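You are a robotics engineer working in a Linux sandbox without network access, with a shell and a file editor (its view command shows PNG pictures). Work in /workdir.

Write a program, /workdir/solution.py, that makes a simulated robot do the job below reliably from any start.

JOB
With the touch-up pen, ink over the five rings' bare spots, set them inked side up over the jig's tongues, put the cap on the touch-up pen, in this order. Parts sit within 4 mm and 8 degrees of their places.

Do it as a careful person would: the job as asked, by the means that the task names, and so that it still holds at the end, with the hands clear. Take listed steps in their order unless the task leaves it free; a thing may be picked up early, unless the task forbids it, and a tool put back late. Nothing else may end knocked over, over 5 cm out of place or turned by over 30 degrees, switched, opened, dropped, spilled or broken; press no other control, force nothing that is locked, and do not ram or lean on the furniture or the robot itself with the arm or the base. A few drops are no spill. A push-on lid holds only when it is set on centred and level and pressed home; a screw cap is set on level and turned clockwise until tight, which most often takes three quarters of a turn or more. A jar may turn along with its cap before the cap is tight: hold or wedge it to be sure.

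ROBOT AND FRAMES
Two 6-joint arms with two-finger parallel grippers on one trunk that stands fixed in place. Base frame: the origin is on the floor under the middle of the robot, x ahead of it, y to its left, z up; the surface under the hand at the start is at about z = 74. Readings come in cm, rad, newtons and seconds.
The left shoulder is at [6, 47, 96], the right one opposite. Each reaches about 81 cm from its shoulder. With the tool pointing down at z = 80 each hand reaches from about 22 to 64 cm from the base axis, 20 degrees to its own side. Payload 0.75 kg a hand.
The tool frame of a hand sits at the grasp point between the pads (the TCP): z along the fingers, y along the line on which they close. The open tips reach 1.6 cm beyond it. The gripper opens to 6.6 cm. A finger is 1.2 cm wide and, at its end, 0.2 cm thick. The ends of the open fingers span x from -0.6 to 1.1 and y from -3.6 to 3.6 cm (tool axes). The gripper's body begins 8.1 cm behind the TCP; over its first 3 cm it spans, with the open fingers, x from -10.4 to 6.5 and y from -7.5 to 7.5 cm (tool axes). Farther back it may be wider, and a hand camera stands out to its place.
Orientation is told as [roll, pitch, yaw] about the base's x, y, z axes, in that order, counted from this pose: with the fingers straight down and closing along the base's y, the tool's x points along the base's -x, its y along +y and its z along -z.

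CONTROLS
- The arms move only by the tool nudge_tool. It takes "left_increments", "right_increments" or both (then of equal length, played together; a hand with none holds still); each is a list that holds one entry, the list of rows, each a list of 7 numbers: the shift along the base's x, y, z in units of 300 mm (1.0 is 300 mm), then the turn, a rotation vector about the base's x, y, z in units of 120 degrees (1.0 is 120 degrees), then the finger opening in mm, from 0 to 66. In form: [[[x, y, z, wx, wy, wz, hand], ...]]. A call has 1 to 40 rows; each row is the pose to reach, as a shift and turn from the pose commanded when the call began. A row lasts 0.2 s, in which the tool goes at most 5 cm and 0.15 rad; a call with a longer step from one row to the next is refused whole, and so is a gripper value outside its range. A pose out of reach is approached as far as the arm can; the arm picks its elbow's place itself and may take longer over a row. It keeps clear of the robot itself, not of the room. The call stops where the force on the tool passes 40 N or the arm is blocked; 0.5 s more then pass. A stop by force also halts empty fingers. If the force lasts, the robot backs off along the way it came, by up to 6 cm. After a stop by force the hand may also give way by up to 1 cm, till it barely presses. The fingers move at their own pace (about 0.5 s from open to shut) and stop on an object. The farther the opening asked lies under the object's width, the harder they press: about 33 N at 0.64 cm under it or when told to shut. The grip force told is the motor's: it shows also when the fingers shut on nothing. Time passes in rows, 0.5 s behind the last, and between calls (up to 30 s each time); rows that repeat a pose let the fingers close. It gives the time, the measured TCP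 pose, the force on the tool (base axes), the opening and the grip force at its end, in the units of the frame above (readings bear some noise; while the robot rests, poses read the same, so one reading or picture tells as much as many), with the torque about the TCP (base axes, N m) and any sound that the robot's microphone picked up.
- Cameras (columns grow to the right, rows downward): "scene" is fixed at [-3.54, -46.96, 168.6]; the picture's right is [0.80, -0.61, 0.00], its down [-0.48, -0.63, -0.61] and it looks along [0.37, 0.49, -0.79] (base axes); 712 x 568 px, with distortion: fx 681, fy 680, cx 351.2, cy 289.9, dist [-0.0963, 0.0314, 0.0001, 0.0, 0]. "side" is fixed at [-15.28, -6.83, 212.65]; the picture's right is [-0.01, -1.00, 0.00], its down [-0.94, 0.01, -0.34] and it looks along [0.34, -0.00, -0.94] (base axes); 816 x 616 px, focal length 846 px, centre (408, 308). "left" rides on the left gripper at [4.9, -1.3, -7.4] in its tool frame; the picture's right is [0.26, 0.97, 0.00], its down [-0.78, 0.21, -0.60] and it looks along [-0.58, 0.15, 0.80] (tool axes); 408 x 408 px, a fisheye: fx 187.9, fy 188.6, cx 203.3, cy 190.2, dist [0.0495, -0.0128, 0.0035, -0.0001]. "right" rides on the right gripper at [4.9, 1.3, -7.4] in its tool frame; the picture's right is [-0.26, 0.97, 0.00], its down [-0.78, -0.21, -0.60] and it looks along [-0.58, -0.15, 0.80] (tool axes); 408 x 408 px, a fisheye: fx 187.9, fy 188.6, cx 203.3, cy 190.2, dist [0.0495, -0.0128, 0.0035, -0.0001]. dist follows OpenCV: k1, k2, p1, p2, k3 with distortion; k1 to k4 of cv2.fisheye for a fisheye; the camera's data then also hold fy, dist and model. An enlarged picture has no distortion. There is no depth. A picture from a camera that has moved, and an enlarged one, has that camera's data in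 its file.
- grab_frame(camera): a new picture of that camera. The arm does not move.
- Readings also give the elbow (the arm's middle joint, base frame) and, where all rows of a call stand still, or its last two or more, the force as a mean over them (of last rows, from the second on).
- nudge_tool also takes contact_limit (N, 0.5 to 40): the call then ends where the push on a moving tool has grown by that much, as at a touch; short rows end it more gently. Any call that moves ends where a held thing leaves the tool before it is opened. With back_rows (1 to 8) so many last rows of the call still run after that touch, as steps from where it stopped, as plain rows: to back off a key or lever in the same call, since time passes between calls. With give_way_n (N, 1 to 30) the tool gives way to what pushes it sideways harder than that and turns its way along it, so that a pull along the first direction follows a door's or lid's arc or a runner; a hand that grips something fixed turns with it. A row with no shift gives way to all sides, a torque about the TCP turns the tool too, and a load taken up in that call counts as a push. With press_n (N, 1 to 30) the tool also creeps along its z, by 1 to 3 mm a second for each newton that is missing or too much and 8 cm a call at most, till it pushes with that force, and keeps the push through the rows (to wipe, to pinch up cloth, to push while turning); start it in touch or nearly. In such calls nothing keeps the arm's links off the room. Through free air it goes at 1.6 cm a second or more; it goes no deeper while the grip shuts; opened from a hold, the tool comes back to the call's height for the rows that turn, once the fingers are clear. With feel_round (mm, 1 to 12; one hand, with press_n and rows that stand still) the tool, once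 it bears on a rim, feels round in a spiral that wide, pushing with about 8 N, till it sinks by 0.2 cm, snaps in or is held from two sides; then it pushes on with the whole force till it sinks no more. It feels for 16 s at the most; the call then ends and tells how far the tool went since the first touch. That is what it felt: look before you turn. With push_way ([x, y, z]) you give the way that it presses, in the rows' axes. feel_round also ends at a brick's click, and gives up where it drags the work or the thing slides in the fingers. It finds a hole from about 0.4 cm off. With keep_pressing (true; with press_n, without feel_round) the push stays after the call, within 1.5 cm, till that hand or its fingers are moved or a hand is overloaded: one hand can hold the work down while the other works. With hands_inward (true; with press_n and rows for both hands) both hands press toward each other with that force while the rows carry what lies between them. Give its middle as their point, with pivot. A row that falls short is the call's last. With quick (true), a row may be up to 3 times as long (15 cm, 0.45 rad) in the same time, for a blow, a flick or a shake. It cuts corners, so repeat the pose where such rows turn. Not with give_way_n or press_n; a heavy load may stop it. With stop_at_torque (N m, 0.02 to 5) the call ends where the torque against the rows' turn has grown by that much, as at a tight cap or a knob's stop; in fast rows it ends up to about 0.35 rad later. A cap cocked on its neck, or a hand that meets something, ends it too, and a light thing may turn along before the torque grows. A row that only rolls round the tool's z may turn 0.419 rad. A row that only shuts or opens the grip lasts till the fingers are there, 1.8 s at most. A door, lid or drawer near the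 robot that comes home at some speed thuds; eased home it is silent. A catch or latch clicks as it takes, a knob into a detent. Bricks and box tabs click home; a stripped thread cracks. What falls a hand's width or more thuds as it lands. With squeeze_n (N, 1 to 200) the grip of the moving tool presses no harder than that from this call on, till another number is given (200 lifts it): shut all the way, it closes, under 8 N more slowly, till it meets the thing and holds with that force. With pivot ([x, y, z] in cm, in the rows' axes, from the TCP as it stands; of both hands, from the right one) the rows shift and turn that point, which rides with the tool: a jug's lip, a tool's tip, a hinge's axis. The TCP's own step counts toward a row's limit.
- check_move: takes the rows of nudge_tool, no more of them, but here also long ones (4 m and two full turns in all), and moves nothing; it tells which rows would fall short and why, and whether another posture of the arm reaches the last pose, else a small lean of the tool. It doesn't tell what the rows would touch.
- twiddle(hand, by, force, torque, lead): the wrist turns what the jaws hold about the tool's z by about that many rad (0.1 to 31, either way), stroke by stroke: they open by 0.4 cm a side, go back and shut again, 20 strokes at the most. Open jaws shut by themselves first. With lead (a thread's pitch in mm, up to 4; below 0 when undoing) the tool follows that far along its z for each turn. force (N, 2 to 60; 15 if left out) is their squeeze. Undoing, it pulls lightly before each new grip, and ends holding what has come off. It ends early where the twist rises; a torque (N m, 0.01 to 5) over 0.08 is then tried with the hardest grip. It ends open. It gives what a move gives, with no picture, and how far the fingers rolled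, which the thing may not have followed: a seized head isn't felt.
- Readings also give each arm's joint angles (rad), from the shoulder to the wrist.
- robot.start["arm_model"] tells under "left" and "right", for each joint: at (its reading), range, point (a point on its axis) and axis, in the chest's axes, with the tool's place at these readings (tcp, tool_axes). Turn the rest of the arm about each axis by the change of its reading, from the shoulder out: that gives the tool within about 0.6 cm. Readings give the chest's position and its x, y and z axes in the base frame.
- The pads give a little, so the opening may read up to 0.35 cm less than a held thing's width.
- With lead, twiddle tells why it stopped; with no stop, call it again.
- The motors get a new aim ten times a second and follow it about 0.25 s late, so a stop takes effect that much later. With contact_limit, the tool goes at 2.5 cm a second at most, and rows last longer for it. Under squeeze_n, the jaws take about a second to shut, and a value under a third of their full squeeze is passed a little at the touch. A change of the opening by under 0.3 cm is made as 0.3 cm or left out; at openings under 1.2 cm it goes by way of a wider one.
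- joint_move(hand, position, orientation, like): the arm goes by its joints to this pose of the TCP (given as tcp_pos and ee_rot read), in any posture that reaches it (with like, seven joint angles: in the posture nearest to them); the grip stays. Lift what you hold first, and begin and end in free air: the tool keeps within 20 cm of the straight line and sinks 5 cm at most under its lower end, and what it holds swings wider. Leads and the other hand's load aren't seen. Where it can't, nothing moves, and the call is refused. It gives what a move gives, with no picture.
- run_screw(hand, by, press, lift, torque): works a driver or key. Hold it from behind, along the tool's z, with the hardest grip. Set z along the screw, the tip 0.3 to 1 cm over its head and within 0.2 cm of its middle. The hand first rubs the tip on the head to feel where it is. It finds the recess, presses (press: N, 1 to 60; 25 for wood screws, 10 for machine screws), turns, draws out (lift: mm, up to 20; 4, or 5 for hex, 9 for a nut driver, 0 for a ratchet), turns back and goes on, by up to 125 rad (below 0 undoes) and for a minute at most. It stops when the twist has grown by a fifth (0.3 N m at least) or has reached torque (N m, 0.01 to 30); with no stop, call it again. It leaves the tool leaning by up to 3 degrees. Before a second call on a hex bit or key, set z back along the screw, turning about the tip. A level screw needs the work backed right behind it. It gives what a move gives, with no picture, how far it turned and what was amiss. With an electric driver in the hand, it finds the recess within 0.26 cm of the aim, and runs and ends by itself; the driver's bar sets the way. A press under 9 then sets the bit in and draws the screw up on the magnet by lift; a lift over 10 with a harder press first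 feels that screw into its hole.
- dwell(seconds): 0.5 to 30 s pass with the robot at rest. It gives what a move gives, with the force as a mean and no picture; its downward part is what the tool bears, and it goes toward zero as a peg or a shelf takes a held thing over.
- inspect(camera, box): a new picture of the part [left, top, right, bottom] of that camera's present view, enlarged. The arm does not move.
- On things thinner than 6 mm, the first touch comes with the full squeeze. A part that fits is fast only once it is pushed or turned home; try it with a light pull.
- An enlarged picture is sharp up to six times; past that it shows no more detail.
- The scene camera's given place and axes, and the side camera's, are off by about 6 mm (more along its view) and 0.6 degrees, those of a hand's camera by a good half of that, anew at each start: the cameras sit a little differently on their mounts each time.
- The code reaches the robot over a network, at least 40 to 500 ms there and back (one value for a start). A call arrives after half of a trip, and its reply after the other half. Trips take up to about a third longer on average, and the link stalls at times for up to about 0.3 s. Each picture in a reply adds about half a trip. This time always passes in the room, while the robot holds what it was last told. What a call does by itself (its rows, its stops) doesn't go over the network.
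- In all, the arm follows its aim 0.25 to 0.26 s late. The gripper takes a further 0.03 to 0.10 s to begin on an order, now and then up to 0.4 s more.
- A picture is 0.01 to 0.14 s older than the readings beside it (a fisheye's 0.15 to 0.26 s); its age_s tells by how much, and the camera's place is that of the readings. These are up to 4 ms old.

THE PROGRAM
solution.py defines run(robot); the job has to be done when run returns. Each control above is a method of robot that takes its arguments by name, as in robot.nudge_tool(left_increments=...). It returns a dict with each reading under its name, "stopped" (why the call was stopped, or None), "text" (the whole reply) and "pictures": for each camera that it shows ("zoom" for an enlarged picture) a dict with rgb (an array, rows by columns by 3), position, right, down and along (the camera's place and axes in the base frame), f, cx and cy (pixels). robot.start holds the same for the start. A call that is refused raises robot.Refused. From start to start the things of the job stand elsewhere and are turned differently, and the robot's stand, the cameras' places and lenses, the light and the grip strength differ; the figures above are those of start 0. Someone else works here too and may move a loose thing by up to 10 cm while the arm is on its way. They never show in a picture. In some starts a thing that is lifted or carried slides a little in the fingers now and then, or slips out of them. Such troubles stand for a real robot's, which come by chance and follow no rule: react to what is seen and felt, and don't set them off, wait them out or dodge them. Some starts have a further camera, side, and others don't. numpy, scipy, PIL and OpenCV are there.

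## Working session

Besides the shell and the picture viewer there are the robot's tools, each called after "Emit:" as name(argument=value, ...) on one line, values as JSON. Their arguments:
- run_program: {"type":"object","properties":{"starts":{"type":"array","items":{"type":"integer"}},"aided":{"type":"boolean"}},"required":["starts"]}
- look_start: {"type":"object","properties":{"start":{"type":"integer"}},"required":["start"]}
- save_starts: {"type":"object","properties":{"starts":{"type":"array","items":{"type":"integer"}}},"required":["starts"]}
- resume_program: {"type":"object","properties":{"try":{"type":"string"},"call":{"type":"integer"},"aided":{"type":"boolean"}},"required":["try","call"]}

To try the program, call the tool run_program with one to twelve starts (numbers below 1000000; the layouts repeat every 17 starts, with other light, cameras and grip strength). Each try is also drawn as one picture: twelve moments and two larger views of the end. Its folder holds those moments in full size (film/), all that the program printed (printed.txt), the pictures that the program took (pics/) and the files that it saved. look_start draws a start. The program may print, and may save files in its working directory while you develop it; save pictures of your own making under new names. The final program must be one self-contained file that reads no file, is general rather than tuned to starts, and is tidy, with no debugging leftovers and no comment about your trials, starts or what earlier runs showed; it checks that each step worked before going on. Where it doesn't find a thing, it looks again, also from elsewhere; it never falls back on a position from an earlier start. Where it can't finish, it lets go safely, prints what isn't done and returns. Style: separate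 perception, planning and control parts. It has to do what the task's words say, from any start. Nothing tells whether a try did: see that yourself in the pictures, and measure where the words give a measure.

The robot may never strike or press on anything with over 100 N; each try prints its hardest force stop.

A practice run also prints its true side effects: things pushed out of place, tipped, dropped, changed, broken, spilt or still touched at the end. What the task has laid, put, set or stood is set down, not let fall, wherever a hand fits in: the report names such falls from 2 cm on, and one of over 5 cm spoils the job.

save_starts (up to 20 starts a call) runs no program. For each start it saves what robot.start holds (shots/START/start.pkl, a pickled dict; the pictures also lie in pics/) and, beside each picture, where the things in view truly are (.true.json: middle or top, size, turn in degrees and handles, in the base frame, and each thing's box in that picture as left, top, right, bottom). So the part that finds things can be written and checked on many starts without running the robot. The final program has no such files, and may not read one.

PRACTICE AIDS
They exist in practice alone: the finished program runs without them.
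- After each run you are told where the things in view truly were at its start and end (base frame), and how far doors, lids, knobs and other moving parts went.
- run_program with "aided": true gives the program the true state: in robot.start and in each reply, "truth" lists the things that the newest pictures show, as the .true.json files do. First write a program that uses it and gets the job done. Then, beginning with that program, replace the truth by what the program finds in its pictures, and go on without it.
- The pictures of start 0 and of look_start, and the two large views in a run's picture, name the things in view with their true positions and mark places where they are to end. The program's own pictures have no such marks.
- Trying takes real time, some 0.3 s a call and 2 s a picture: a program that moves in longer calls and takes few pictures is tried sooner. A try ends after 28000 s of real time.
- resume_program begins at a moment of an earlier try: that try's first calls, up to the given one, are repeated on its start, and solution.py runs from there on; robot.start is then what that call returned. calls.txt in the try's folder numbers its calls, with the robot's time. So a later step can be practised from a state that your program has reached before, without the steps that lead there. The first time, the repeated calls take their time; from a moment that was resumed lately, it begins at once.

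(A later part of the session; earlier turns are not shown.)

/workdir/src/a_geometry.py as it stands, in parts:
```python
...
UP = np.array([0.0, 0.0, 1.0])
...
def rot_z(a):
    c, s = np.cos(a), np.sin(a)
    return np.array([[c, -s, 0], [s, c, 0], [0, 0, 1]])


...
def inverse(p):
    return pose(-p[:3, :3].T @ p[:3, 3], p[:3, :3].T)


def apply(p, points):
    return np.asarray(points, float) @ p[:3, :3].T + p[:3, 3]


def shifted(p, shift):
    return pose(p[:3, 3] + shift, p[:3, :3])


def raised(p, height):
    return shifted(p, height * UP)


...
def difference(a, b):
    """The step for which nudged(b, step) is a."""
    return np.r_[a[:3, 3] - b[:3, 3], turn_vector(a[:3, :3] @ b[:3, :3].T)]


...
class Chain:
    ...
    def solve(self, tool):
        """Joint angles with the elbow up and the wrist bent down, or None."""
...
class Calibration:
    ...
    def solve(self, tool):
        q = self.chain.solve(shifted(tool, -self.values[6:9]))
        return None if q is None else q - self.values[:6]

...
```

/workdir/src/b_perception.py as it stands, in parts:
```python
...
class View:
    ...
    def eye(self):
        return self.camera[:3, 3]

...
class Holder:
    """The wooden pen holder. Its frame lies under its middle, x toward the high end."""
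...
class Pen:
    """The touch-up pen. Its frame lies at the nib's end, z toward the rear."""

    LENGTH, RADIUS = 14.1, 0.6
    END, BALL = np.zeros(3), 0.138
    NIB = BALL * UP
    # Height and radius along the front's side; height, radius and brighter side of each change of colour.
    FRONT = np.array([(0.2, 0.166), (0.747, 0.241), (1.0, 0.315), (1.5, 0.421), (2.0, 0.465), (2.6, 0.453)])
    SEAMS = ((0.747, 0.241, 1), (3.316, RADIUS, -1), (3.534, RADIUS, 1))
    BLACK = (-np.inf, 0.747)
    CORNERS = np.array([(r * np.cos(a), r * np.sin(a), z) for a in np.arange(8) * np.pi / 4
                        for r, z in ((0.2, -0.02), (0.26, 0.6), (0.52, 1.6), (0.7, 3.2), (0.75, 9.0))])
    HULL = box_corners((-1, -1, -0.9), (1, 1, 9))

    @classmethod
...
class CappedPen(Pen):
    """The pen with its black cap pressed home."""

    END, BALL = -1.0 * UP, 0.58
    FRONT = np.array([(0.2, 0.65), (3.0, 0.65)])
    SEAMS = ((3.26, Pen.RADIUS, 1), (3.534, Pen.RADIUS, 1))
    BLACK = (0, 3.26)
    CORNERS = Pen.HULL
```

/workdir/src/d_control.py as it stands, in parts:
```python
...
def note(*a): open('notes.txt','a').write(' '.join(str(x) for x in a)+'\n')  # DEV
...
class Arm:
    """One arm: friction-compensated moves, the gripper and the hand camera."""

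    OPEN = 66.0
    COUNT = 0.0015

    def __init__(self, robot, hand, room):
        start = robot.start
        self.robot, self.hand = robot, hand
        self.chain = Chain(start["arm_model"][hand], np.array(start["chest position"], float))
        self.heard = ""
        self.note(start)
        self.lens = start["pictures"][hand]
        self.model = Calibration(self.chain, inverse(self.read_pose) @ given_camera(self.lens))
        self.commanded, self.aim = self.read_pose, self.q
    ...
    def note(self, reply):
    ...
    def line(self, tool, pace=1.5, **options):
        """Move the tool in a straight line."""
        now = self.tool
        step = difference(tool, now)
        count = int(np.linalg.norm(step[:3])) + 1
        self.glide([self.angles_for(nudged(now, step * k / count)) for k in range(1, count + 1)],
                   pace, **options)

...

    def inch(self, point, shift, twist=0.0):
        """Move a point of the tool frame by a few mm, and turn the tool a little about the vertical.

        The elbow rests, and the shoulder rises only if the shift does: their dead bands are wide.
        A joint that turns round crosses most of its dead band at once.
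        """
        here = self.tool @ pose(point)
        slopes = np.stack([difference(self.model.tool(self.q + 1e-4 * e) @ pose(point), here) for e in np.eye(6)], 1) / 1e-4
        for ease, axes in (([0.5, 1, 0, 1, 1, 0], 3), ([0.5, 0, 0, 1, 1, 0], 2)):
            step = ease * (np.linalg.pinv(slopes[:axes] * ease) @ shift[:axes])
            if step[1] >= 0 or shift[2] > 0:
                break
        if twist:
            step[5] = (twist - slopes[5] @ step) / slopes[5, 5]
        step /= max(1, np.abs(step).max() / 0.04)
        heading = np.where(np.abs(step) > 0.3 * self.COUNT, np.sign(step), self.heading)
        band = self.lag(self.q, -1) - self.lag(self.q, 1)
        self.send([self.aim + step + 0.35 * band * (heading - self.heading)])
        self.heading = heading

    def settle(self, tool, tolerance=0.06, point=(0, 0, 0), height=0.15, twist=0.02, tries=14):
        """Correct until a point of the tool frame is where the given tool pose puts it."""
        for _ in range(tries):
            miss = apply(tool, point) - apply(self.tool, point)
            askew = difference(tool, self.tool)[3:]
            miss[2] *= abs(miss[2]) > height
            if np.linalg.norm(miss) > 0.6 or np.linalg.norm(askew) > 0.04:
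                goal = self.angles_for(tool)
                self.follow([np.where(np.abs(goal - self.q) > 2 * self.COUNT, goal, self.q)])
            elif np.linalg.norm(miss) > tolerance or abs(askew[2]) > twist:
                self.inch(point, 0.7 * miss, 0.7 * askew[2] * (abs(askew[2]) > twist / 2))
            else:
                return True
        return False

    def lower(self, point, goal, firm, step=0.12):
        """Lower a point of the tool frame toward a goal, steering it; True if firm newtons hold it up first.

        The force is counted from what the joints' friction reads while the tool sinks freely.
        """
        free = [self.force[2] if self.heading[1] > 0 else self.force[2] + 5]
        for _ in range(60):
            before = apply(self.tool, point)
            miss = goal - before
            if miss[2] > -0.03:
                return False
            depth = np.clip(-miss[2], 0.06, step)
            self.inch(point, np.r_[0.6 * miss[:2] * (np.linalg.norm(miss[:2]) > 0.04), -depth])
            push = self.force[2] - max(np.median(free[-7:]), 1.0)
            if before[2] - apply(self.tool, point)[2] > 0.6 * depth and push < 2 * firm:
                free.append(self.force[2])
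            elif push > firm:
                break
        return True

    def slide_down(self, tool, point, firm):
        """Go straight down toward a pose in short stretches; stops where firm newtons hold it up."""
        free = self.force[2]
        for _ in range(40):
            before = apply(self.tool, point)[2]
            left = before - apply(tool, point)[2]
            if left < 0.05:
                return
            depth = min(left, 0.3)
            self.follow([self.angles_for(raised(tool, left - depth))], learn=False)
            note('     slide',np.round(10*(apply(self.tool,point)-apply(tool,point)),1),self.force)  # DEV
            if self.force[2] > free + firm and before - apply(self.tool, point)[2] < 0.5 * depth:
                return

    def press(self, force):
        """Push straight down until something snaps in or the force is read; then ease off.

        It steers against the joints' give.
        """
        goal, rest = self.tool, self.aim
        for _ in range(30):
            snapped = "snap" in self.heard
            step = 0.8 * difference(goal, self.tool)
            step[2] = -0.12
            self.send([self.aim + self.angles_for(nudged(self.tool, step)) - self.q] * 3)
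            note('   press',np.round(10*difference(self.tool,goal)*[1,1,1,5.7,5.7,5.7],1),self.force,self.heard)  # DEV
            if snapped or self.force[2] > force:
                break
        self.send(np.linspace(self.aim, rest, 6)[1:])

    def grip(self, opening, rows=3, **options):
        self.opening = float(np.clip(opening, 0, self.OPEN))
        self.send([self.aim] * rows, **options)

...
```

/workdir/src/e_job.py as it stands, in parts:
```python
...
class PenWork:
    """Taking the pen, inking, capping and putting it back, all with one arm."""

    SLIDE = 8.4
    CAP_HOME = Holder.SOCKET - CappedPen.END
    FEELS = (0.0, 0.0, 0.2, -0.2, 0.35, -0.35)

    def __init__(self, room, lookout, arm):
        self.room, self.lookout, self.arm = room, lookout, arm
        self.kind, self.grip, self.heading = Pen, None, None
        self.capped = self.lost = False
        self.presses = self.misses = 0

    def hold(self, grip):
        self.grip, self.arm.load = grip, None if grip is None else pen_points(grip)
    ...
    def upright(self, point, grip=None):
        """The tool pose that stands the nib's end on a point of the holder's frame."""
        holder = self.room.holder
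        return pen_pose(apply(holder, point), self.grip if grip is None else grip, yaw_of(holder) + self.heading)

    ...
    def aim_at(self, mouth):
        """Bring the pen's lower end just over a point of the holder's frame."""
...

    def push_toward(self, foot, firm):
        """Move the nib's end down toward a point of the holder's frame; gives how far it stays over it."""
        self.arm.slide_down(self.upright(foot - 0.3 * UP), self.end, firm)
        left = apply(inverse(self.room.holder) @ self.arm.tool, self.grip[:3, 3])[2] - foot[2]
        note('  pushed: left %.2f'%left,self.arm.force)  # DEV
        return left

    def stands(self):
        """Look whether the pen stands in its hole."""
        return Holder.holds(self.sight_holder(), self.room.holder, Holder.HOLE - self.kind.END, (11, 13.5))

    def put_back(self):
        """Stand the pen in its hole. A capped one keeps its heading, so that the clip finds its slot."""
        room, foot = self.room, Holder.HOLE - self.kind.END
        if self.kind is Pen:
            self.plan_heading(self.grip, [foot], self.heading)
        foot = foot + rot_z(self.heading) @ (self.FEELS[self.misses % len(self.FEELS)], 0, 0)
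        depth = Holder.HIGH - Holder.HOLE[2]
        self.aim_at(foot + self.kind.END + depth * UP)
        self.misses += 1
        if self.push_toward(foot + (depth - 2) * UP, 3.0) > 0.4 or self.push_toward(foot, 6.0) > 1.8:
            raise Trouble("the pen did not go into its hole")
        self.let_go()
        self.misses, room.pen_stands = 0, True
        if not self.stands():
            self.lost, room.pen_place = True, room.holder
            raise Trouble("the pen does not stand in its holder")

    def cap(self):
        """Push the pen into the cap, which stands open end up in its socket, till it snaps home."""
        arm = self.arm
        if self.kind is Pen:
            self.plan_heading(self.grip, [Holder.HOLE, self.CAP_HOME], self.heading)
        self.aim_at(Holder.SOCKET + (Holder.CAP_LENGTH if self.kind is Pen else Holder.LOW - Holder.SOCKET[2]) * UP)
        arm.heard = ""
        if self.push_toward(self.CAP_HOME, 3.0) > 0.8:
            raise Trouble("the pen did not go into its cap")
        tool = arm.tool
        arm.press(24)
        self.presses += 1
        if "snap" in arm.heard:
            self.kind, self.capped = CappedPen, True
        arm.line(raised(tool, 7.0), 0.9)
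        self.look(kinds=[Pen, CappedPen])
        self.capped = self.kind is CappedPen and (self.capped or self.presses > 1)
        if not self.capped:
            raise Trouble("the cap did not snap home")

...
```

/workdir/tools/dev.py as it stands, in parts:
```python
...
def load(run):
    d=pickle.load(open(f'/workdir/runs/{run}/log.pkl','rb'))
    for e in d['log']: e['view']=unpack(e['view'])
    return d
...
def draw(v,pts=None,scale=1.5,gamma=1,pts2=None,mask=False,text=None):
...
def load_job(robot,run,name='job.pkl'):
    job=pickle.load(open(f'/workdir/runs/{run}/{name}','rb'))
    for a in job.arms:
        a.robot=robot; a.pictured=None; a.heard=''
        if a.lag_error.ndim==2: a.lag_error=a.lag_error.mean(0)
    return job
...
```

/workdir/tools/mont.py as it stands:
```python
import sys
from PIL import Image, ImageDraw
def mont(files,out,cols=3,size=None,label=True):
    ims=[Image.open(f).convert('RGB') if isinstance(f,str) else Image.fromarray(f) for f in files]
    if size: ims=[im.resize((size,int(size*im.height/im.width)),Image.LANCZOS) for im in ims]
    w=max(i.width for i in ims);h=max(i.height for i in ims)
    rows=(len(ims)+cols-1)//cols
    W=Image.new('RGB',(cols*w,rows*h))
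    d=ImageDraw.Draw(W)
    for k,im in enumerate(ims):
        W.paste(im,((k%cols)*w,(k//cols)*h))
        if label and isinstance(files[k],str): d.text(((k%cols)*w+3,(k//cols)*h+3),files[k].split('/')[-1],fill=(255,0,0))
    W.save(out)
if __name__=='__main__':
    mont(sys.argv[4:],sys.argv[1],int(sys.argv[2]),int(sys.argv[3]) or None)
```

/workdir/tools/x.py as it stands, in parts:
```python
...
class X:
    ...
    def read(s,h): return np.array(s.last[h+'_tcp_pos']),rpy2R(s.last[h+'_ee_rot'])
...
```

Emit:
run_program(starts=[0], aided=true)

```text
start 0: the program ran to its end; ended at 846 s after 708 calls; force stops 0; side effects: none; picture: runs/034_start0/film.png
truly, at the start (base frame, cm): touch-up pen middle [40.3, -33.3, 81.7], turned -101.0 degrees; drying jig middle [43.4, 4.0, 75.5], turned -90.0 degrees; coated ring middle [32.3, 22.8, 74.2], turned -115.0 degrees; coated ring middle [33.2, -17.9, 74.2], turned -4.0 degrees; coated ring middle [33.6, 5.6, 74.2], turned 152.0 degrees; coated ring middle [26.1, -3.3, 74.2], turned -51.0 degrees; coated ring middle [26.0, -19.6, 74.2], turned -13.0 degrees; pen holder middle [41.1, -30.1, 77.3], turned -101.0 degrees; pen cap middle [41.6, -27.2, 76.5], turned -101.0 degrees; ring bundle middle [39.6, -64.0, 76.1], turned -75.0 degrees
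truly, at the end (base frame, cm): touch-up pen middle [40.5, -33.2, 82.6], turned -102.0 degrees; drying jig middle [43.4, 4.0, 75.5], turned -90.0 degrees; coated ring middle [43.7, 19.1, 76.0], turned -90.0 degrees; coated ring middle [43.6, 11.6, 76.0], turned -91.0 degrees; coated ring middle [43.6, 3.9, 76.0], turned -90.0 degrees; coated ring middle [43.7, -3.6, 76.0], turned -91.0 degrees; coated ring middle [43.7, -11.2, 76.0], turned -90.0 degrees; ring bundle middle [39.6, -64.0, 76.1], turned -75.0 degrees; pen cap middle [40.5, -33.2, 76.6], turned -103.0 degrees; raw slider middle [28.9, 74.5, 76.5], turned -90.0 degrees; raw rectangle ring middle [33.2, 74.5, 76.5], turned -90.0 degrees; pen holder middle [41.1, -30.1, 77.3], turned -100.0 degrees; raw d-ring middle [37.5, 74.5, 76.6], turned -90.0 degrees; raw rectangle ring middle [41.8, 74.5, 76.5], turned -90.0 degrees; casting holder middle [39.6, 74.5, 74.8], turned -90.0 degrees; raw slider middle [46.1, 74.5, 76.5], turned -90.0 degrees
truly, parts that move: tray left inner wall turns from 90 (shut) to 0 (open) degrees: 0 at the start, 0 to 0 on the way, 0 at the end; tray left wall top turns from 90 (shut) to 0 (open) degrees: 0 at the start, 0 to 0 on the way, 0 at the end; tray left front ear turns from 90 (shut) to 0 (open) degrees: 0 at the start, 0 to 0 on the way, 0 at the end; tray left outer wall turns from 90 (shut) to 0 (open) degrees: 0 at the start, 0 to 0 on the way, 0 at the end
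Trying again: the pen did not go into its hole.
Trying again: the pen did not go into its hole.
Trying again: the pen did not go into its hole.
Trying again: the pen did not go into its hole.
Done.
```

```bash
cd /workdir; d=$(ls -d runs/* | tail -1); grep -E "STEP|TROUBLE|pushed|sits|down|press" $d/notes.txt | cut -c1-110; cat $d/printed.txt | tail -12
```

```text
STEP survey t 0.0 look 0
STEP stage 4 t 129.1 look 28
STEP stage 1 t 129.1 look 28
STEP stage 3 t 129.1 look 28
STEP stage 2 t 129.1 look 28
STEP stage 0 t 129.1 look 28
STEP deliver t 146.8 look 31
STEP take_to_ink t 159.2 look 33
STEP ink 4 t 181.6 look 36
STEP ink 1 t 203.3 look 41
STEP ink 3 t 227.2 look 46
STEP ink 2 t 250.3 look 51
STEP ink 0 t 299.0 look 59
STEP ink 4 t 339.5 look 67
STEP ink 1 t 346.8 look 69
STEP ink 3 t 352.8 look 71
STEP ink 2 t 359.1 look 73
STEP ink 0 t 367.0 look 75
STEP put_back t 373.7 look 77
  pushed: left 2.09 [ 1.6 -0.5  1.8]
TROUBLE the pen did not go into its hole
STEP put_back t 389.0 look 81
  pushed: left -0.35 [0.1 0.7 1.1]
  pushed: left 2.80 [-1.3 -1.2  7.3]
TROUBLE the pen did not go into its hole
STEP put_back t 410.1 look 85
  pushed: left -0.28 [ 0.4 -0.6  0.7]
  pushed: left 2.83 [-0.1 -1.8 10.4]
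TROUBLE the pen did not go into its hole
STEP put_back t 429.9 look 89
  pushed: left -0.28 [1.  0.2 0.2]
  pushed: left 0.07 [-2.4 -0.3  9. ]
STEP fetch 4 t 458.0 look 94
STEP deliver t 479.1 look 97
  down [-0.1  0.2 -0.8 -0.4 -1.1 -0. ] [-4.4 -2.8  8.8]
  sits 0.77 95 [ 0.1 -0.1  1.1 -0.1 -0.6 -0.1]
STEP fetch 1 t 501.3 look 100
STEP deliver t 527.4 look 103
STEP fetch 1 t 543.4 look 105
STEP deliver t 572.5 look 108
  down [ 0.6 -0.3  0.4 -0.4  1.9 -1.6] [-0.3  1.6  6.9]
  sits 0.71 88 [ 0.5  0.1  0.9 -0.   0.4 -1.4]
STEP fetch 3 t 598.0 look 111
STEP deliver t 626.4 look 114
  down [ 0.   0.4 -0.5  0.2  0.2 -0.4] [-3.8 -4.2  5.6]
  sits 0.83 103 [-0.2  2.3  0.7  0.1  0.3 -0.7]
STEP fetch 2 t 650.8 look 117
STEP deliver t 678.7 look 120
  down [-0.4 -0.2  0.1  0.5 -0.6  0.3] [-6.1  6.7  5.6]
  sits 0.81 101 [-0.4  0.2  0.5 -0.3 -1.1  0.2]
STEP fetch 0 t 707.3 look 123
STEP deliver t 729.2 look 126
  down [ 0.5 -1.2 -0.3  0.6  0.5  0.2] [-5.2  1.4  7.1]
  sits 0.80 99 [ 0.7 -1.6  0.8 -0.1 -0.   0.4]
STEP take_to_cap t 754.3 look 129
STEP cap t 774.8 look 132
  pushed: left 0.18 [-1.9 -0.7  7.2]
   press [ 0.3  0.1 -1.3 -0.   0.  -0. ] [-4.  -0.8  8.8] snap
   press [ 0.9  0.5 -1.2  0.1 -0.2  0.1] [-3.1 -0.2 10. ] snap
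STEP put_back t 797.8 look 137
  pushed: left 2.21 [-0.1  1.3 11.3]
TROUBLE the pen did not go into its hole
STEP put_back t 810.2 look 141
  pushed: left -0.34 [ 0.3 -1.4 -0.1]
  pushed: left 0.29 [-4.3 -0.9  6.6]
Trying again: the pen did not go into its hole.
Trying again: the pen did not go into its hole.
Trying again: the pen did not go into its hole.
Trying again: the pen did not go into its hole.
Done.
```

View /workdir/runs/034_start0/film.png

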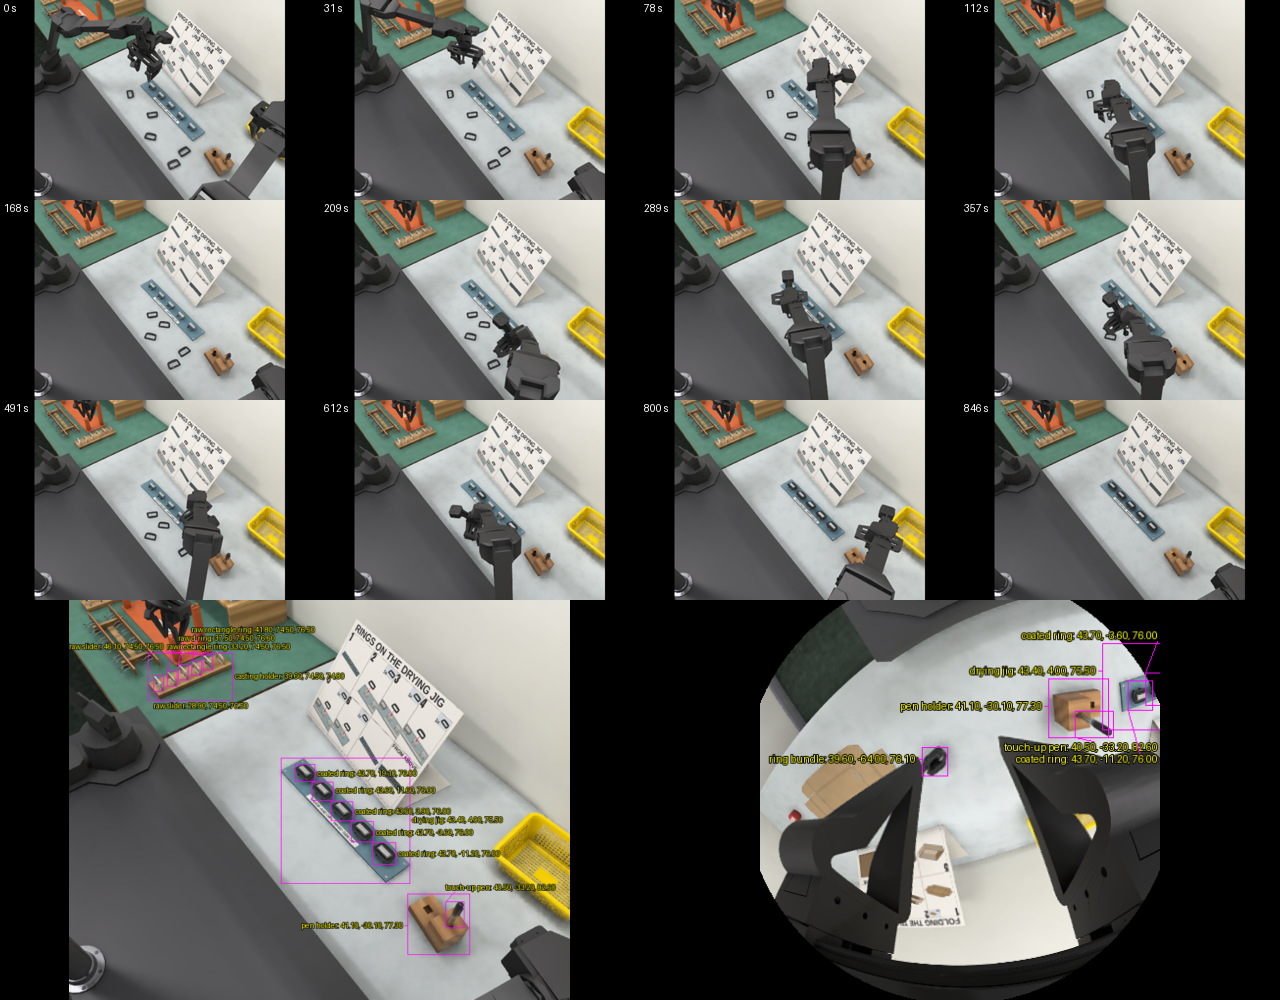

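```bash
cd /workdir; awk '/STEP put_back t 373/,/STEP fetch 4/' runs/034_start0/notes.txt | cut -c1-70 | head -70; awk '/STEP put_back t 797/,/left -0.34/' runs/034_start0/notes.txt | cut -c1-70; python - <<'E'
import sys; sys.path.insert(0,'/workdir/tools')
from dev import *
L=load('034_start0')['log']
mont([draw(L[k]['view'],scale=.6,gamma=.8,text=str(k)) for k in (79,80,83,87,139,143,99,110,116,122,128,145)],'/tmp/m.png',6)
E
```

```text
STEP put_back t 373.7 look 77
  pen 0.84 lean 29.4 [0.33 0.   8.9 ] w 1.02
  holder 0.98 97 [-1.5 -0.4 -0.2 -0.   0.  -0. ]
  pen 0.69 lean 29.5 [0.33 0.01 8.9 ] w 1.02
  holder 0.99 97 [ 0.7  0.4  0.9 -0.  -0.   0. ]
     slide [ 2.   0.2 23.9] [ 1.6 -0.5  1.8]
  pushed: left 2.09 [ 1.6 -0.5  1.8]
TROUBLE the pen did not go into its hole
STEP put_back t 389.0 look 81
  pen 0.82 lean 29.4 [0.35 0.   8.87] w 1.02
  holder 0.98 97 [ 0.7 -0.8 -0.2 -0.   0.  -0. ]
  pen 0.76 lean 29.5 [0.34 0.01 8.88] w 1.02
  holder 0.98 96 [-0.1  0.2  0.5  0.  -0.   0. ]
     slide [-1.8 -0.2 22. ] [-1.5 -0.9  0. ]
     slide [ 2.6 -1.4 19.9] [ 1.6 -1.   1.8]
     slide [-1.2 -0.1 16.6] [ 0.5 -0.5  0.9]
     slide [-0.7  1.8 13.6] [ 0.4 -0.5  1.2]
     slide [-0.9  1.  11. ] [ 0.6 -0.4  0.8]
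     slide [ 2.4 -1.1  8.8] [ 0.3 -0.1  0.7]
     slide [ 1.5 -0.2  6.5] [1.1 0.4 1.7]
     slide [-2.4  0.7  2.6] [ 0.4 -0.2  2.1]
     slide [-0.7 -0.7 -0.5] [0.1 0.7 1.1]
  pushed: left -0.35 [0.1 0.7 1.1]
     slide [-1.1 -0.1 36.3] [-0.6  0.   1.5]
     slide [ 1.2 -0.2 33.9] [-0.5  0.1  1.1]
     slide [ 0.8 -0.2 30.9] [ 0.2 -0.3  1.6]
     slide [ 1.2 -0.3 31. ] [-1.3 -1.2  7.3]
  pushed: left 2.80 [-1.3 -1.2  7.3]
TROUBLE the pen did not go into its hole
STEP put_back t 410.1 look 85
  pen 0.87 lean 29.4 [0.36 0.   8.88] w 1.02
  holder 0.99 98 [-0.7 -0.1 -0.4  0.   0.  -0. ]
  pen 0.82 lean 29.4 [0.35 0.01 8.88] w 1.02
  holder 0.98 97 [ 0.5  0.3  0.1 -0.  -0.   0. ]
     slide [ 1.3 -0.5 22. ] [-0.1 -0.6  2.4]
     slide [ 1.2 -0.  19.7] [1.3 0.4 1.1]
     slide [-0.8 -0.3 16.9] [ 0.5 -0.2  0.9]
     slide [-1.   1.6 13.6] [0.1 0.2 1.7]
     slide [ 0.8 -0.6 11.2] [0.  0.2 1.1]
     slide [0.9 1.2 8.4] [ 1.7 -1.5  1.1]
     slide [-0.6  0.3  5. ] [ 1.3 -0.2  1.1]
     slide [-1.1 -0.   2. ] [0.8 0.4 0.7]
     slide [ 0.7 -0.1  0.2] [ 0.4 -0.6  0.7]
  pushed: left -0.28 [ 0.4 -0.6  0.7]
     slide [-0.2 -0.5 37. ] [1.1 0.7 0. ]
     slide [-0.8  0.6 34.7] [1.4 0.7 2.4]
     slide [ 0.   0.4 31.3] [-3.6 -0.8  1.5]
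     slide [ 2.3  1.4 31.3] [-0.1 -1.8 10.4]
  pushed: left 2.83 [-0.1 -1.8 10.4]
TROUBLE the pen did not go into its hole
STEP put_back t 429.9 look 89
  pen 0.81 lean 31.1 [0.32 0.01 8.88] w 1.02
  holder 0.98 96 [ 0.4  0.8  0.3  0.  -0.   0. ]
  pen 0.67 lean 31.1 [0.32 0.02 8.88] w 1.02
  holder 0.99 98 [-0.3 -0.4 -0.4 -0.   0.  -0. ]
     slide [ 0.2 -0.9 23.8] [-0.8  0.1  0.5]
     slide [ 0.1 -0.3 21.1] [ 0.7 -0.8  1.5]
     slide [ 1.  -0.  18.5] [1.2 0.1 0.5]
     slide [-0.2 -0.6 16.1] [0.3 0.1 2.3]
     slide [-0.3  0.9 12.4] [0.9 0.7 0.9]
     slide [-1.2  0.2  7.6] [-0.4  0.5  0.5]
     slide [-0.1 -0.2  4.9] [0.  0.1 0.5]
     slide [ 1.8 -0.6  3.8] [0.2 0.2 1.4]
     slide [-0.6 -0.8  0.2] [1.  0.2 0.2]
  pushed: left -0.28 [1.  0.2 0.2]
     slide [-0.4  0.4 36.9] [ 1.8 -0.5  1.5]
     slide [-0.2  0.6 34. ] [ 1.2 -1.2  1.3]
     slide [-0.3  0.6 30.8] [1.1 0.1 2.2]
     slide [ 0.2 -0.5 27.3] [ 0.5 -0.3  1.4]
     slide [-0.3  1.8 23.9] [0.5 1.4 1.2]
STEP put_back t 797.8 look 137
  pen 0.81 lean 12.6 [ 0.37 -0.    8.03] w 1.05
  holder 0.95 94 [-0.5 -0.1 -0.  -0.  -0.   0.1]
  pen 0.83 lean 12.6 [ 0.35 -0.    8.04] w 1.05
  holder 0.81 77 [ 0.3  0.5  0.1 -0.   0.  -0. ]
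     slide [ 1.3  1.9 26. ] [0.5 0.  0.5]
     slide [ 2.5  0.9 25.1] [-0.1  1.3 11.3]
  pushed: left 2.21 [-0.1  1.3 11.3]
TROUBLE the pen did not go into its hole
STEP put_back t 810.2 look 141
  pen 0.81 lean 13.2 [0.33 0.01 8.08] w 1.05
  holder 0.80 78 [1.3 0.5 0.1 0.1 0.  0. ]
  pen 0.82 lean 13.3 [0.32 0.01 8.09] w 1.05
  holder 0.79 77 [-1.1 -0.7 -0.5 -0.   0.  -0. ]
     slide [ 2.7  1.7 25.3] [-0.4 -0.5  3.2]
     slide [-2.6 -1.  20.8] [ 0.6 -0.1  0.9]
     slide [-0.9 -0.7 17.6] [0.3 0.7 1.5]
     slide [-0.1 -0.2 15.3] [-0.2  0.6  2.7]
     slide [ 0.1  0.5 11.5] [ 0.1 -0.9  2. ]
     slide [-0.2 -1.1  8.9] [-0.3  0.6  1. ]
     slide [-1.1 -1.3  5.3] [-0.3  0.3  1.4]
     slide [ 1.9 -0.4  2.7] [-0.3 -0.2  2.3]
     slide [-0.1  0.8 -0.4] [ 0.3 -1.4 -0.1]
  pushed: left -0.34 [ 0.3 -1.4 -0.1]
```

View /tmp/m.png

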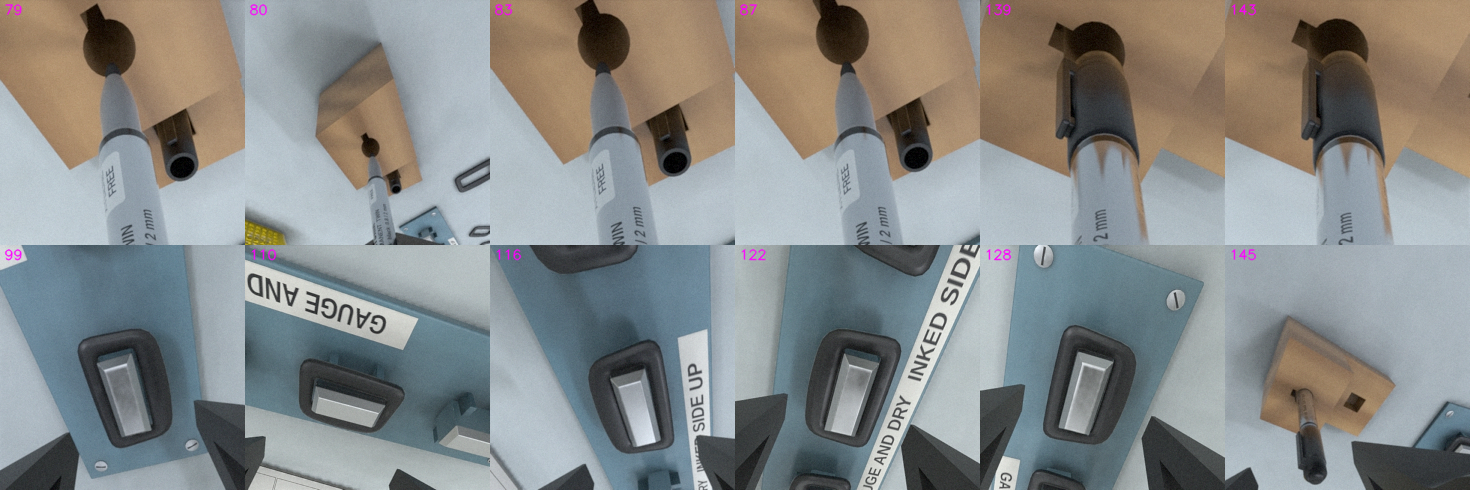

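```bash
cd /workdir; python - <<'E'
def sub(path,a,b):
    s=open(path).read(); assert s.count(a)==1,(path,a,s.count(a)); open(path,'w').write(s.replace(a,b))
p='src/d_control.py'; s=open(p).read()
a=s.index('    def slide_down('); b=s.index('    def press(')
open(p,'w').write(s[:a]+s[b:])
sub(p,'''            push = self.force[2] - max(np.median(free[-7:]), 1.0)
''','''            push = self.force[2] - max(np.median(free[-7:]), 1.0)
            note('      low',np.round(10*(apply(self.tool,point)-goal),1),self.force[2],np.round(np.degrees(difference(self.tool,t0)[3:]),1))  # DEV
''')
sub(p,'''        free = [self.force[2] if self.heading[1] > 0''','''        t0=self.tool  # DEV
        free = [self.force[2] if self.heading[1] > 0''')
p='src/e_job.py'
sub(p,'''    def push_toward(self, foot, firm):
        """Move the nib's end down toward a point of the holder's frame; gives how far it stays over it."""
        self.arm.slide_down(self.upright(foot - 0.3 * UP), self.end, firm)
        left = apply(inverse(self.room.holder) @ self.arm.tool, self.grip[:3, 3])[2] - foot[2]
        note('  pushed: left %.2f'%left,self.arm.force)  # DEV
        return left
''','''    def push(self, along, goal, firm):
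        """Steer a point along the pen down to a point of the holder's frame; gives how far it stays over it."""
        point, goal = apply(self.grip, along * UP), apply(self.room.holder, goal)
        self.arm.lower(point, goal - 0.3 * UP, firm, 0.16)
        left = apply(self.arm.tool, point)[2] - goal[2]
        note('  pushed: left %.2f'%left,self.arm.force)  # DEV
        return left
''')
sub(p,'''        foot = foot + rot_z(self.heading) @ (self.FEELS[self.misses % len(self.FEELS)], 0, 0)
        depth = Holder.HIGH - Holder.HOLE[2]
        self.aim_at(foot + self.kind.END + depth * UP)
        self.misses += 1
        if self.push_toward(foot + (depth - 2) * UP, 3.0) > 0.4 or self.push_toward(foot, 6.0) > 1.8:
''','''        aside = rot_z(self.heading) @ (self.FEELS[self.misses % len(self.FEELS)], 0, 0)
        mouth = Holder.HOLE * (1, 1, 0) + Holder.HIGH * UP + aside
        self.aim_at(mouth)
        self.misses += 1
        if self.push(0, mouth - UP, 3.0) > 0.3 or self.push(3.5, foot + aside + 3.5 * UP, 6.0) > 1.8:
''')
sub(p,"if self.push_toward(self.CAP_HOME, 3.0) > 0.8:","if self.push(0, self.CAP_HOME, 3.0) > 0.8:")
E
cat > tools/exp.py <<'E'
from dev import *
@runner
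def run(robot):
    job=load_job(robot,'025_start0','survey.pkl'); room=job.room
    for a in job.arms: a.reply={}
    pen=PenWork(room,job.lookout,job.arms[1])
    for step in (pen.take_to_ink,pen.put_back,pen.take_to_cap,pen.cap,pen.put_back):
        note('STEP',step.__name__); step()
E
```

```text
(no output)
```

Emit:
resume_program(try="025_start0", call=58)

```text
start 0: the program crashed; ended at 179 s after 47 calls; force stops 0; side effects: tu pen is still touched; picture: runs/035_start0/film.png
truly, at the start (base frame, cm): touch-up pen middle [40.3, -33.3, 81.7], turned -101.0 degrees; drying jig middle [43.4, 4.0, 75.5], turned -90.0 degrees; coated ring middle [32.3, 22.8, 74.2], turned -115.0 degrees; coated ring middle [33.2, -17.9, 74.2], turned -4.0 degrees; coated ring middle [33.6, 5.6, 74.2], turned 152.0 degrees; coated ring middle [26.1, -3.3, 74.2], turned -51.0 degrees; coated ring middle [26.0, -19.6, 74.2], turned -13.0 degrees; pen holder middle [41.1, -30.1, 77.3], turned -101.0 degrees; pen cap middle [41.6, -27.2, 76.5], turned -101.0 degrees; ring bundle middle [39.6, -64.0, 76.1], turned -75.0 degrees
truly, at the end (base frame, cm): touch-up pen middle [40.6, -33.0, 84.5], turned -101.0 degrees; drying jig middle [43.4, 4.0, 75.5], turned -90.0 degrees; coated ring middle [32.3, 22.8, 74.2], turned -115.0 degrees; coated ring middle [33.2, -17.9, 74.2], turned -4.0 degrees; coated ring middle [33.6, 5.6, 74.2], turned 152.0 degrees; coated ring middle [26.1, -3.3, 74.2], turned -51.0 degrees; coated ring middle [26.0, -19.6, 74.2], turned -13.0 degrees; pen holder middle [41.0, -30.1, 77.3], turned -101.0 degrees; pen cap middle [41.6, -27.3, 76.5], turned -101.0 degrees; lot basket middle [69.6, -38.0, 77.5],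 turned -86.0 degrees; ring bundle middle [39.6, -64.0, 76.1], turned -75.0 degrees; raw slider middle [28.9, 74.5, 76.5], turned -90.0 degrees; raw rectangle ring middle [33.2, 74.5, 76.5], turned -90.0 degrees; raw d-ring middle [37.5, 74.5, 76.6], turned -90.0 degrees; raw rectangle ring middle [41.8, 74.5, 76.5], turned -90.0 degrees; casting holder middle [39.6, 74.5, 74.8], turned -90.0 degrees
truly, parts that move: tray left inner wall turns from 90 (shut) to 0 (open) degrees: 0 at the start, 0 to 0 on the way, 0 at the end; tray left wall top turns from 90 (shut) to 0 (open) degrees: 0 at the start, 0 to 0 on the way, 0 at the end; tray left front ear turns from 90 (shut) to 0 (open) degrees: 0 at the start, 0 to 0 on the way, 0 at the end; tray left outer wall turns from 90 (shut) to 0 (open) degrees: 0 at the start, 0 to 0 on the way, 0 at the end
Traceback (most recent call last):
  File "/workdir/tools/dev.py", line 92, in run
    try: go(robot)
         ~~^^^^^^^
  File "/workdir/tools/exp.py", line 8, in run
    note('STEP',step.__name__); step()
                                ~~~~^^
  File "/workdir/src/e_job.py", line 342, in put_back
    raise Trouble("the pen did not go into its hole")
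d_control.Trouble: the pen did not go into its hole
```

```bash
cd /workdir; d=$(ls -d runs/* | tail -1); cat > tools/lows.py <<'E'
import sys,re,numpy as np
rows=[]
def flush():
    if rows:
        a=np.array(rows); print('    low n=%d lat max %.1f rms %.1f Fmax %.1f turn'%(len(a),np.hypot(a[:,0],a[:,1]).max(),np.sqrt((a[:,:2]**2).sum(1).mean()),a[:,3].max()),a[-1,4:]); rows.clear()
for l in open(sys.argv[1]):
    if l.strip().startswith('low'): rows.append([float(x) for x in re.findall(r'-?\d+\.?\d*',l)])
    else: flush(); print(l.rstrip()[:110])
flush()
E
python tools/lows.py $d/notes.txt | grep -v holder
```

```text
STEP take_to_ink
  pen 0.87 lean 28.7 [0.19 0.01 8.39] w 1.05
STEP put_back
  pen 0.86 lean 28.6 [ 0.22 -0.    8.35] w 1.05
  pen 0.84 lean 28.7 [ 0.2  -0.    8.36] w 1.05
    low n=11 lat max 2.6 rms 1.3 Fmax 1.5 turn [-0.4  1.1 -0.6]
  pushed: left -0.31 [-0.1  0.3  0. ]
    low n=12 lat max 1.9 rms 1.0 Fmax 8.6 turn [-0.4  1.4 -1.4]
  pushed: left 3.01 [-3.  -0.6  8.6]
```

```bash
cd /workdir; grep low runs/035_start0/notes.txt | cut -c10-70
```

```text
 [ 0.4 -0.2 13.9] 1.5 [-0.1  0.   0.2]
 [ 0.1  0.6 13.1] 1.3 [0.1 0.1 0.2]
 [ 0.1 -0.9 11.7] 0.8 [-0.3  0.3 -0.2]
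 [ 0.5  0.1 11. ] 0.1 [-0.4  0.1 -0.1]
 [1.6 0.4 9.6] 0.9 [-0.3  0.1 -0.2]
 [-2.6  0.5  6.9] 0.1 [-0.2  1.1 -0. ]
 [-0.8 -0.6  5.7] 1.0 [-0.5  0.8 -0.2]
 [-0.2 -0.6  2.7] 1.3 [-0.5  1.  -0.4]
 [1.3 0.5 2. ] 1.4 [-0.4  0.8 -0.7]
 [1.1 1.1 1.5] 0.9 [-0.3  0.8 -0.7]
 [ 0.1  0.4 -0.1] 0.0 [-0.4  1.1 -0.6]
 [-0.3 -0.1 47.6] 0.7 [-0.1  0.3  0.1]
 [-0.7 -0.1 45.1] 1.0 [-0.1  0.6  0. ]
 [ 1.7 -0.8 44.2] 0.9 [-0.3  0.2 -0.4]
 [-0.7  0.  42.2] 1.3 [-0.2  0.8 -0.4]
 [-1.8 -0.2 39.2] 0.4 [-0.3  1.2 -0.3]
 [ 0.5 -0.9 39.3] 1.5 [-0.5  0.7 -0.6]
 [ 0.7 -0.6 37.3] 1.3 [-0.4  0.8 -0.9]
 [ 0.6 -0.3 35.4] 0.3 [-0.5  1.  -1. ]
 [ 0.2  0.1 35.3] 1.4 [-0.6  1.  -0.8]
 [ 0.   1.  33.7] 2.4 [-0.6  1.1 -0.9]
 [-0.3  1.  33. ] 3.8 [-0.6  1.3 -1. ]
 [-0.   0.7 33.1] 8.6 [-0.4  1.4 -1.4]
```

```bash
cd /workdir; python - <<'E'
def sub(path,a,b):
    s=open(path).read(); assert s.count(a)==1,(path,a,s.count(a)); open(path,'w').write(s.replace(a,b))
p='src/d_control.py'
sub(p,'''    def inch(self, point, shift, twist=0.0):
        """Move a point of the tool frame by a few mm, and turn the tool a little about the vertical.

        The elbow rests, and the shoulder rises only if the shift does: their dead bands are wide.
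        A joint that turns round crosses most of its dead band at once.
        """
''','''    def inch(self, point, shift, twist=0.0, upright=False):
        """Move a point of the tool frame by a few mm, and turn the tool a little about the vertical.

        The elbow rests, unless the tool is to sink without tilting, and the shoulder rises only if
        the shift does: their dead bands are wide. A joint that turns round crosses most of its
        dead band at once.
        """
''')
sub(p,'''        for ease, axes in (([0.5, 1, 0, 1, 1, 0], 3), ([0.5, 0, 0, 1, 1, 0], 2)):
            step = ease * (np.linalg.pinv(slopes[:axes] * ease) @ shift[:axes])
''','''        sinking = np.linalg.solve(slopes, np.eye(6)[2] * shift[2]) if upright else np.zeros(6)
        for ease, axes in (([0.5, 1, 0, 1, 1, 0], 3), ([0.5, 0, 0, 1, 1, 0], 2)):
            step = sinking + ease * (np.linalg.pinv(slopes[:axes] * ease) @ (shift - slopes[:3] @ sinking)[:axes])
''')
sub(p,"def lower(self, point, goal, firm, step=0.12):","def lower(self, point, goal, firm, step=0.12, upright=False):")
sub(p,"> 0.04), -depth])","> 0.04), -depth], upright=upright)")
sub(p,'''    def press(self, force):''','''    def insert(self, tool, point, slack):
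        """Sink a point of the tool frame to within slack of where the given tool pose puts it.

        Where an edge holds it up, it lifts and tries again a little aside. Gives the pose that it
        went toward in the end, or None.
        """
        for aside in self.PECKS:
            aim = shifted(tool, aside)
            left = apply(self.tool, point)[2] - apply(tool, point)[2]
            if aside.any():
                self.line(raised(aim, left + 0.5))
            self.lower(point, apply(aim, point) - min(slack, 0.3) * UP, 3.0, 0.14, True)
            note('  peck',np.round(10*(apply(self.tool,point)-apply(tool,point)),1),self.force)  # DEV
            if apply(self.tool, point)[2] < apply(tool, point)[2] + slack:
                return aim
        return None

    def press(self, force):''')
sub(p,'''    COUNT = 0.0015
''','''    COUNT = 0.0015
    PECKS = np.array([rot_z(2.4 * k) @ (0.075 * np.sqrt(k), 0, 0) for k in range(12)])
''')
p='src/e_job.py'; s=open(p).read()
a=s.index('    def push(self, along'); b=s.index('    def stands(')
open(p,'w').write(s[:a]+s[b:])
sub(p,'''        aside = rot_z(self.heading) @ (self.FEELS[self.misses % len(self.FEELS)], 0, 0)
        mouth = Holder.HOLE * (1, 1, 0) + Holder.HIGH * UP + aside
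        self.aim_at(mouth)
        self.misses += 1
        if self.push(0, mouth - UP, 3.0) > 0.3 or self.push(3.5, foot + aside + 3.5 * UP, 6.0) > 1.8:
''','''        self.aim_at(Holder.HOLE * (1, 1, 0) + Holder.HIGH * UP)
        if self.arm.insert(self.upright(foot), apply(self.grip, self.kind.WIDEST), 1.2) is None:
''')
sub(p,"        self.misses, room.pen_stands = 0, True\n","        room.pen_stands = True\n")
sub(p,"self.presses = self.misses = 0","self.presses = 0")
sub(p,"    FEELS = (0.0, 0.0, 0.2, -0.2, 0.35, -0.35)\n","")
sub(p,"if self.push(0, self.CAP_HOME, 3.0) > 0.8:","if arm.insert(self.upright(self.CAP_HOME), self.end, 0.6) is None:")
p='src/b_perception.py'
sub(p,"    NIB = BALL * UP\n","    NIB, WIDEST = BALL * UP, 3.2 * UP\n")
sub(p,"    END, BALL = -1.0 * UP, 0.58\n","    END, BALL = -1.0 * UP, 0.58\n    WIDEST = np.zeros(3)\n")
p='src/d_control.py'
sub(p,'''Where an edge holds it up, it lifts and tries again a little aside. Gives the pose that it
        went toward in the end, or None.''','''Where an edge holds it up, it lifts and tries again a little aside. False if none of that helps.''')
sub(p,"                return aim\n        return None","                return True\n        return False")
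p='src/e_job.py'
sub(p,"if self.arm.insert(self.upright(foot), apply(self.grip, self.kind.WIDEST), 1.2) is None:","if not self.arm.insert(self.upright(foot), apply(self.grip, self.kind.WIDEST), 1.2):")
sub(p,"if arm.insert(self.upright(self.CAP_HOME), self.end, 0.6) is None:","if not arm.insert(self.upright(self.CAP_HOME), self.end, 0.6):")
E
```

```text
(no output)
```

Emit:
resume_program(try="025_start0", call=58)

```text
start 0: the program ran to its end; ended at 329 s after 205 calls; force stops 0; side effects: none; picture: runs/036_start0/film.png
truly, at the start (base frame, cm): touch-up pen middle [40.3, -33.3, 81.7], turned -101.0 degrees; drying jig middle [43.4, 4.0, 75.5], turned -90.0 degrees; coated ring middle [32.3, 22.8, 74.2], turned -115.0 degrees; coated ring middle [33.2, -17.9, 74.2], turned -4.0 degrees; coated ring middle [33.6, 5.6, 74.2], turned 152.0 degrees; coated ring middle [26.1, -3.3, 74.2], turned -51.0 degrees; coated ring middle [26.0, -19.6, 74.2], turned -13.0 degrees; pen holder middle [41.1, -30.1, 77.3], turned -101.0 degrees; pen cap middle [41.6, -27.2, 76.5], turned -101.0 degrees; ring bundle middle [39.6, -64.0, 76.1], turned -75.0 degrees
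truly, at the end (base frame, cm): touch-up pen middle [40.4, -33.3, 82.6], turned -102.0 degrees; drying jig middle [43.4, 4.0, 75.5], turned -90.0 degrees; coated ring middle [32.3, 22.8, 74.2], turned -115.0 degrees; coated ring middle [33.2, -17.9, 74.2], turned -4.0 degrees; coated ring middle [33.6, 5.6, 74.2], turned 152.0 degrees; coated ring middle [26.1, -3.3, 74.2], turned -51.0 degrees; coated ring middle [26.0, -19.6, 74.2], turned -13.0 degrees; pen cap middle [40.3, -33.3, 76.6], turned -106.0 degrees; pen holder middle [40.9, -30.2, 77.3], turned -101.0 degrees; ring bundle middle [39.6, -64.0, 76.1], turned -75.0 degrees; lot basket middle [69.6, -38.0, 77.5], turned -86.0 degrees; raw slider middle [28.9, 74.5, 76.5], turned -90.0 degrees; raw rectangle ring middle [33.2, 74.5, 76.5], turned -90.0 degrees; raw d-ring middle [37.5, 74.5, 76.6], turned -90.0 degrees; raw rectangle ring middle [41.8, 74.5, 76.5], turned -90.0 degrees; casting holder middle [39.6, 74.5, 74.8], turned -90.0 degrees
truly, parts that move: tray left inner wall turns from 90 (shut) to 0 (open) degrees: 0 at the start, 0 to 0 on the way, 0 at the end; tray left wall top turns from 90 (shut) to 0 (open) degrees: 0 at the start, 0 to 0 on the way, 0 at the end; tray left front ear turns from 90 (shut) to 0 (open) degrees: 0 at the start, 0 to 0 on the way, 0 at the end; tray left outer wall turns from 90 (shut) to 0 (open) degrees: 0 at the start, 0 to 0 on the way, 0 at the end
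```

```bash
cd /workdir; d=$(ls -d runs/* | tail -1); python tools/lows.py $d/notes.txt | grep -v holder
```

```text
STEP take_to_ink
  pen 0.82 lean 28.8 [0.18 0.02 8.37] w 1.05
STEP put_back
  pen 0.81 lean 28.5 [0.31 0.   8.23] w 1.05
  pen 0.81 lean 28.6 [0.26 0.01 8.27] w 1.05
    low n=47 lat max 3.1 rms 1.0 Fmax 8.7 turn [ 0.5 -0.5 -0.3]
  peck [1.2 1.7 0.3] [-1.2  0.4  8.7]
STEP take_to_cap
  pen 0.88 lean 13.5 [0.03 0.01 8.07] w 1.05
STEP cap
  pen 0.85 lean 13.5 [0.03 0.01 8.06] w 1.05
  pen 0.71 lean 13.6 [0.02 0.02 8.07] w 1.05
    low n=24 lat max 1.6 rms 0.8 Fmax 4.7 turn [ 0.2 -0.1 -0.4]
  peck [0.5 0.2 2.1] [-1.2 -0.4  4.7]
   press [ 0.3  1.1  0.2  0.1 -0.2  0.1] [-0.5 -0.5  6. ]
   press [ 0.1  1.  -0.2  0.1 -0.3  0.1] [-1.5  0.5  6.7]
   press [ 0.4  1.2 -0.5  0.2 -0.5  0.1] [-0.3  1.1 10.1] snap
   press [ 0.6  0.5 -0.7  0.4 -0.3  0.1] [ 0.8  0.8 10.9] snap
  pen 0.77 lean 13.4 [0.12 0.   8.04] w 1.05
STEP put_back
  pen 0.76 lean 14.9 [0.01 0.02 8.02] w 1.05
  pen 0.79 lean 14.9 [0.02 0.01 7.99] w 1.05
    low n=7 lat max 1.0 rms 0.7 Fmax 8.0 turn [ 0.1 -0.4  0. ]
  peck [ 0.4  0.  56.8] [-1.4 -1.   8. ]
    low n=8 lat max 1.6 rms 1.0 Fmax 5.6 turn [ 0.1 -0.4  0.3]
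  peck [-0.9  0.8 56.9] [-1.  -2.2  5.6]
    low n=47 lat max 1.5 rms 0.7 Fmax 6.6 turn [ 0.2 -0.5 -0.3]
  peck [ 0.7 -0.9  1.8] [-2.   0.1  6.6]
```

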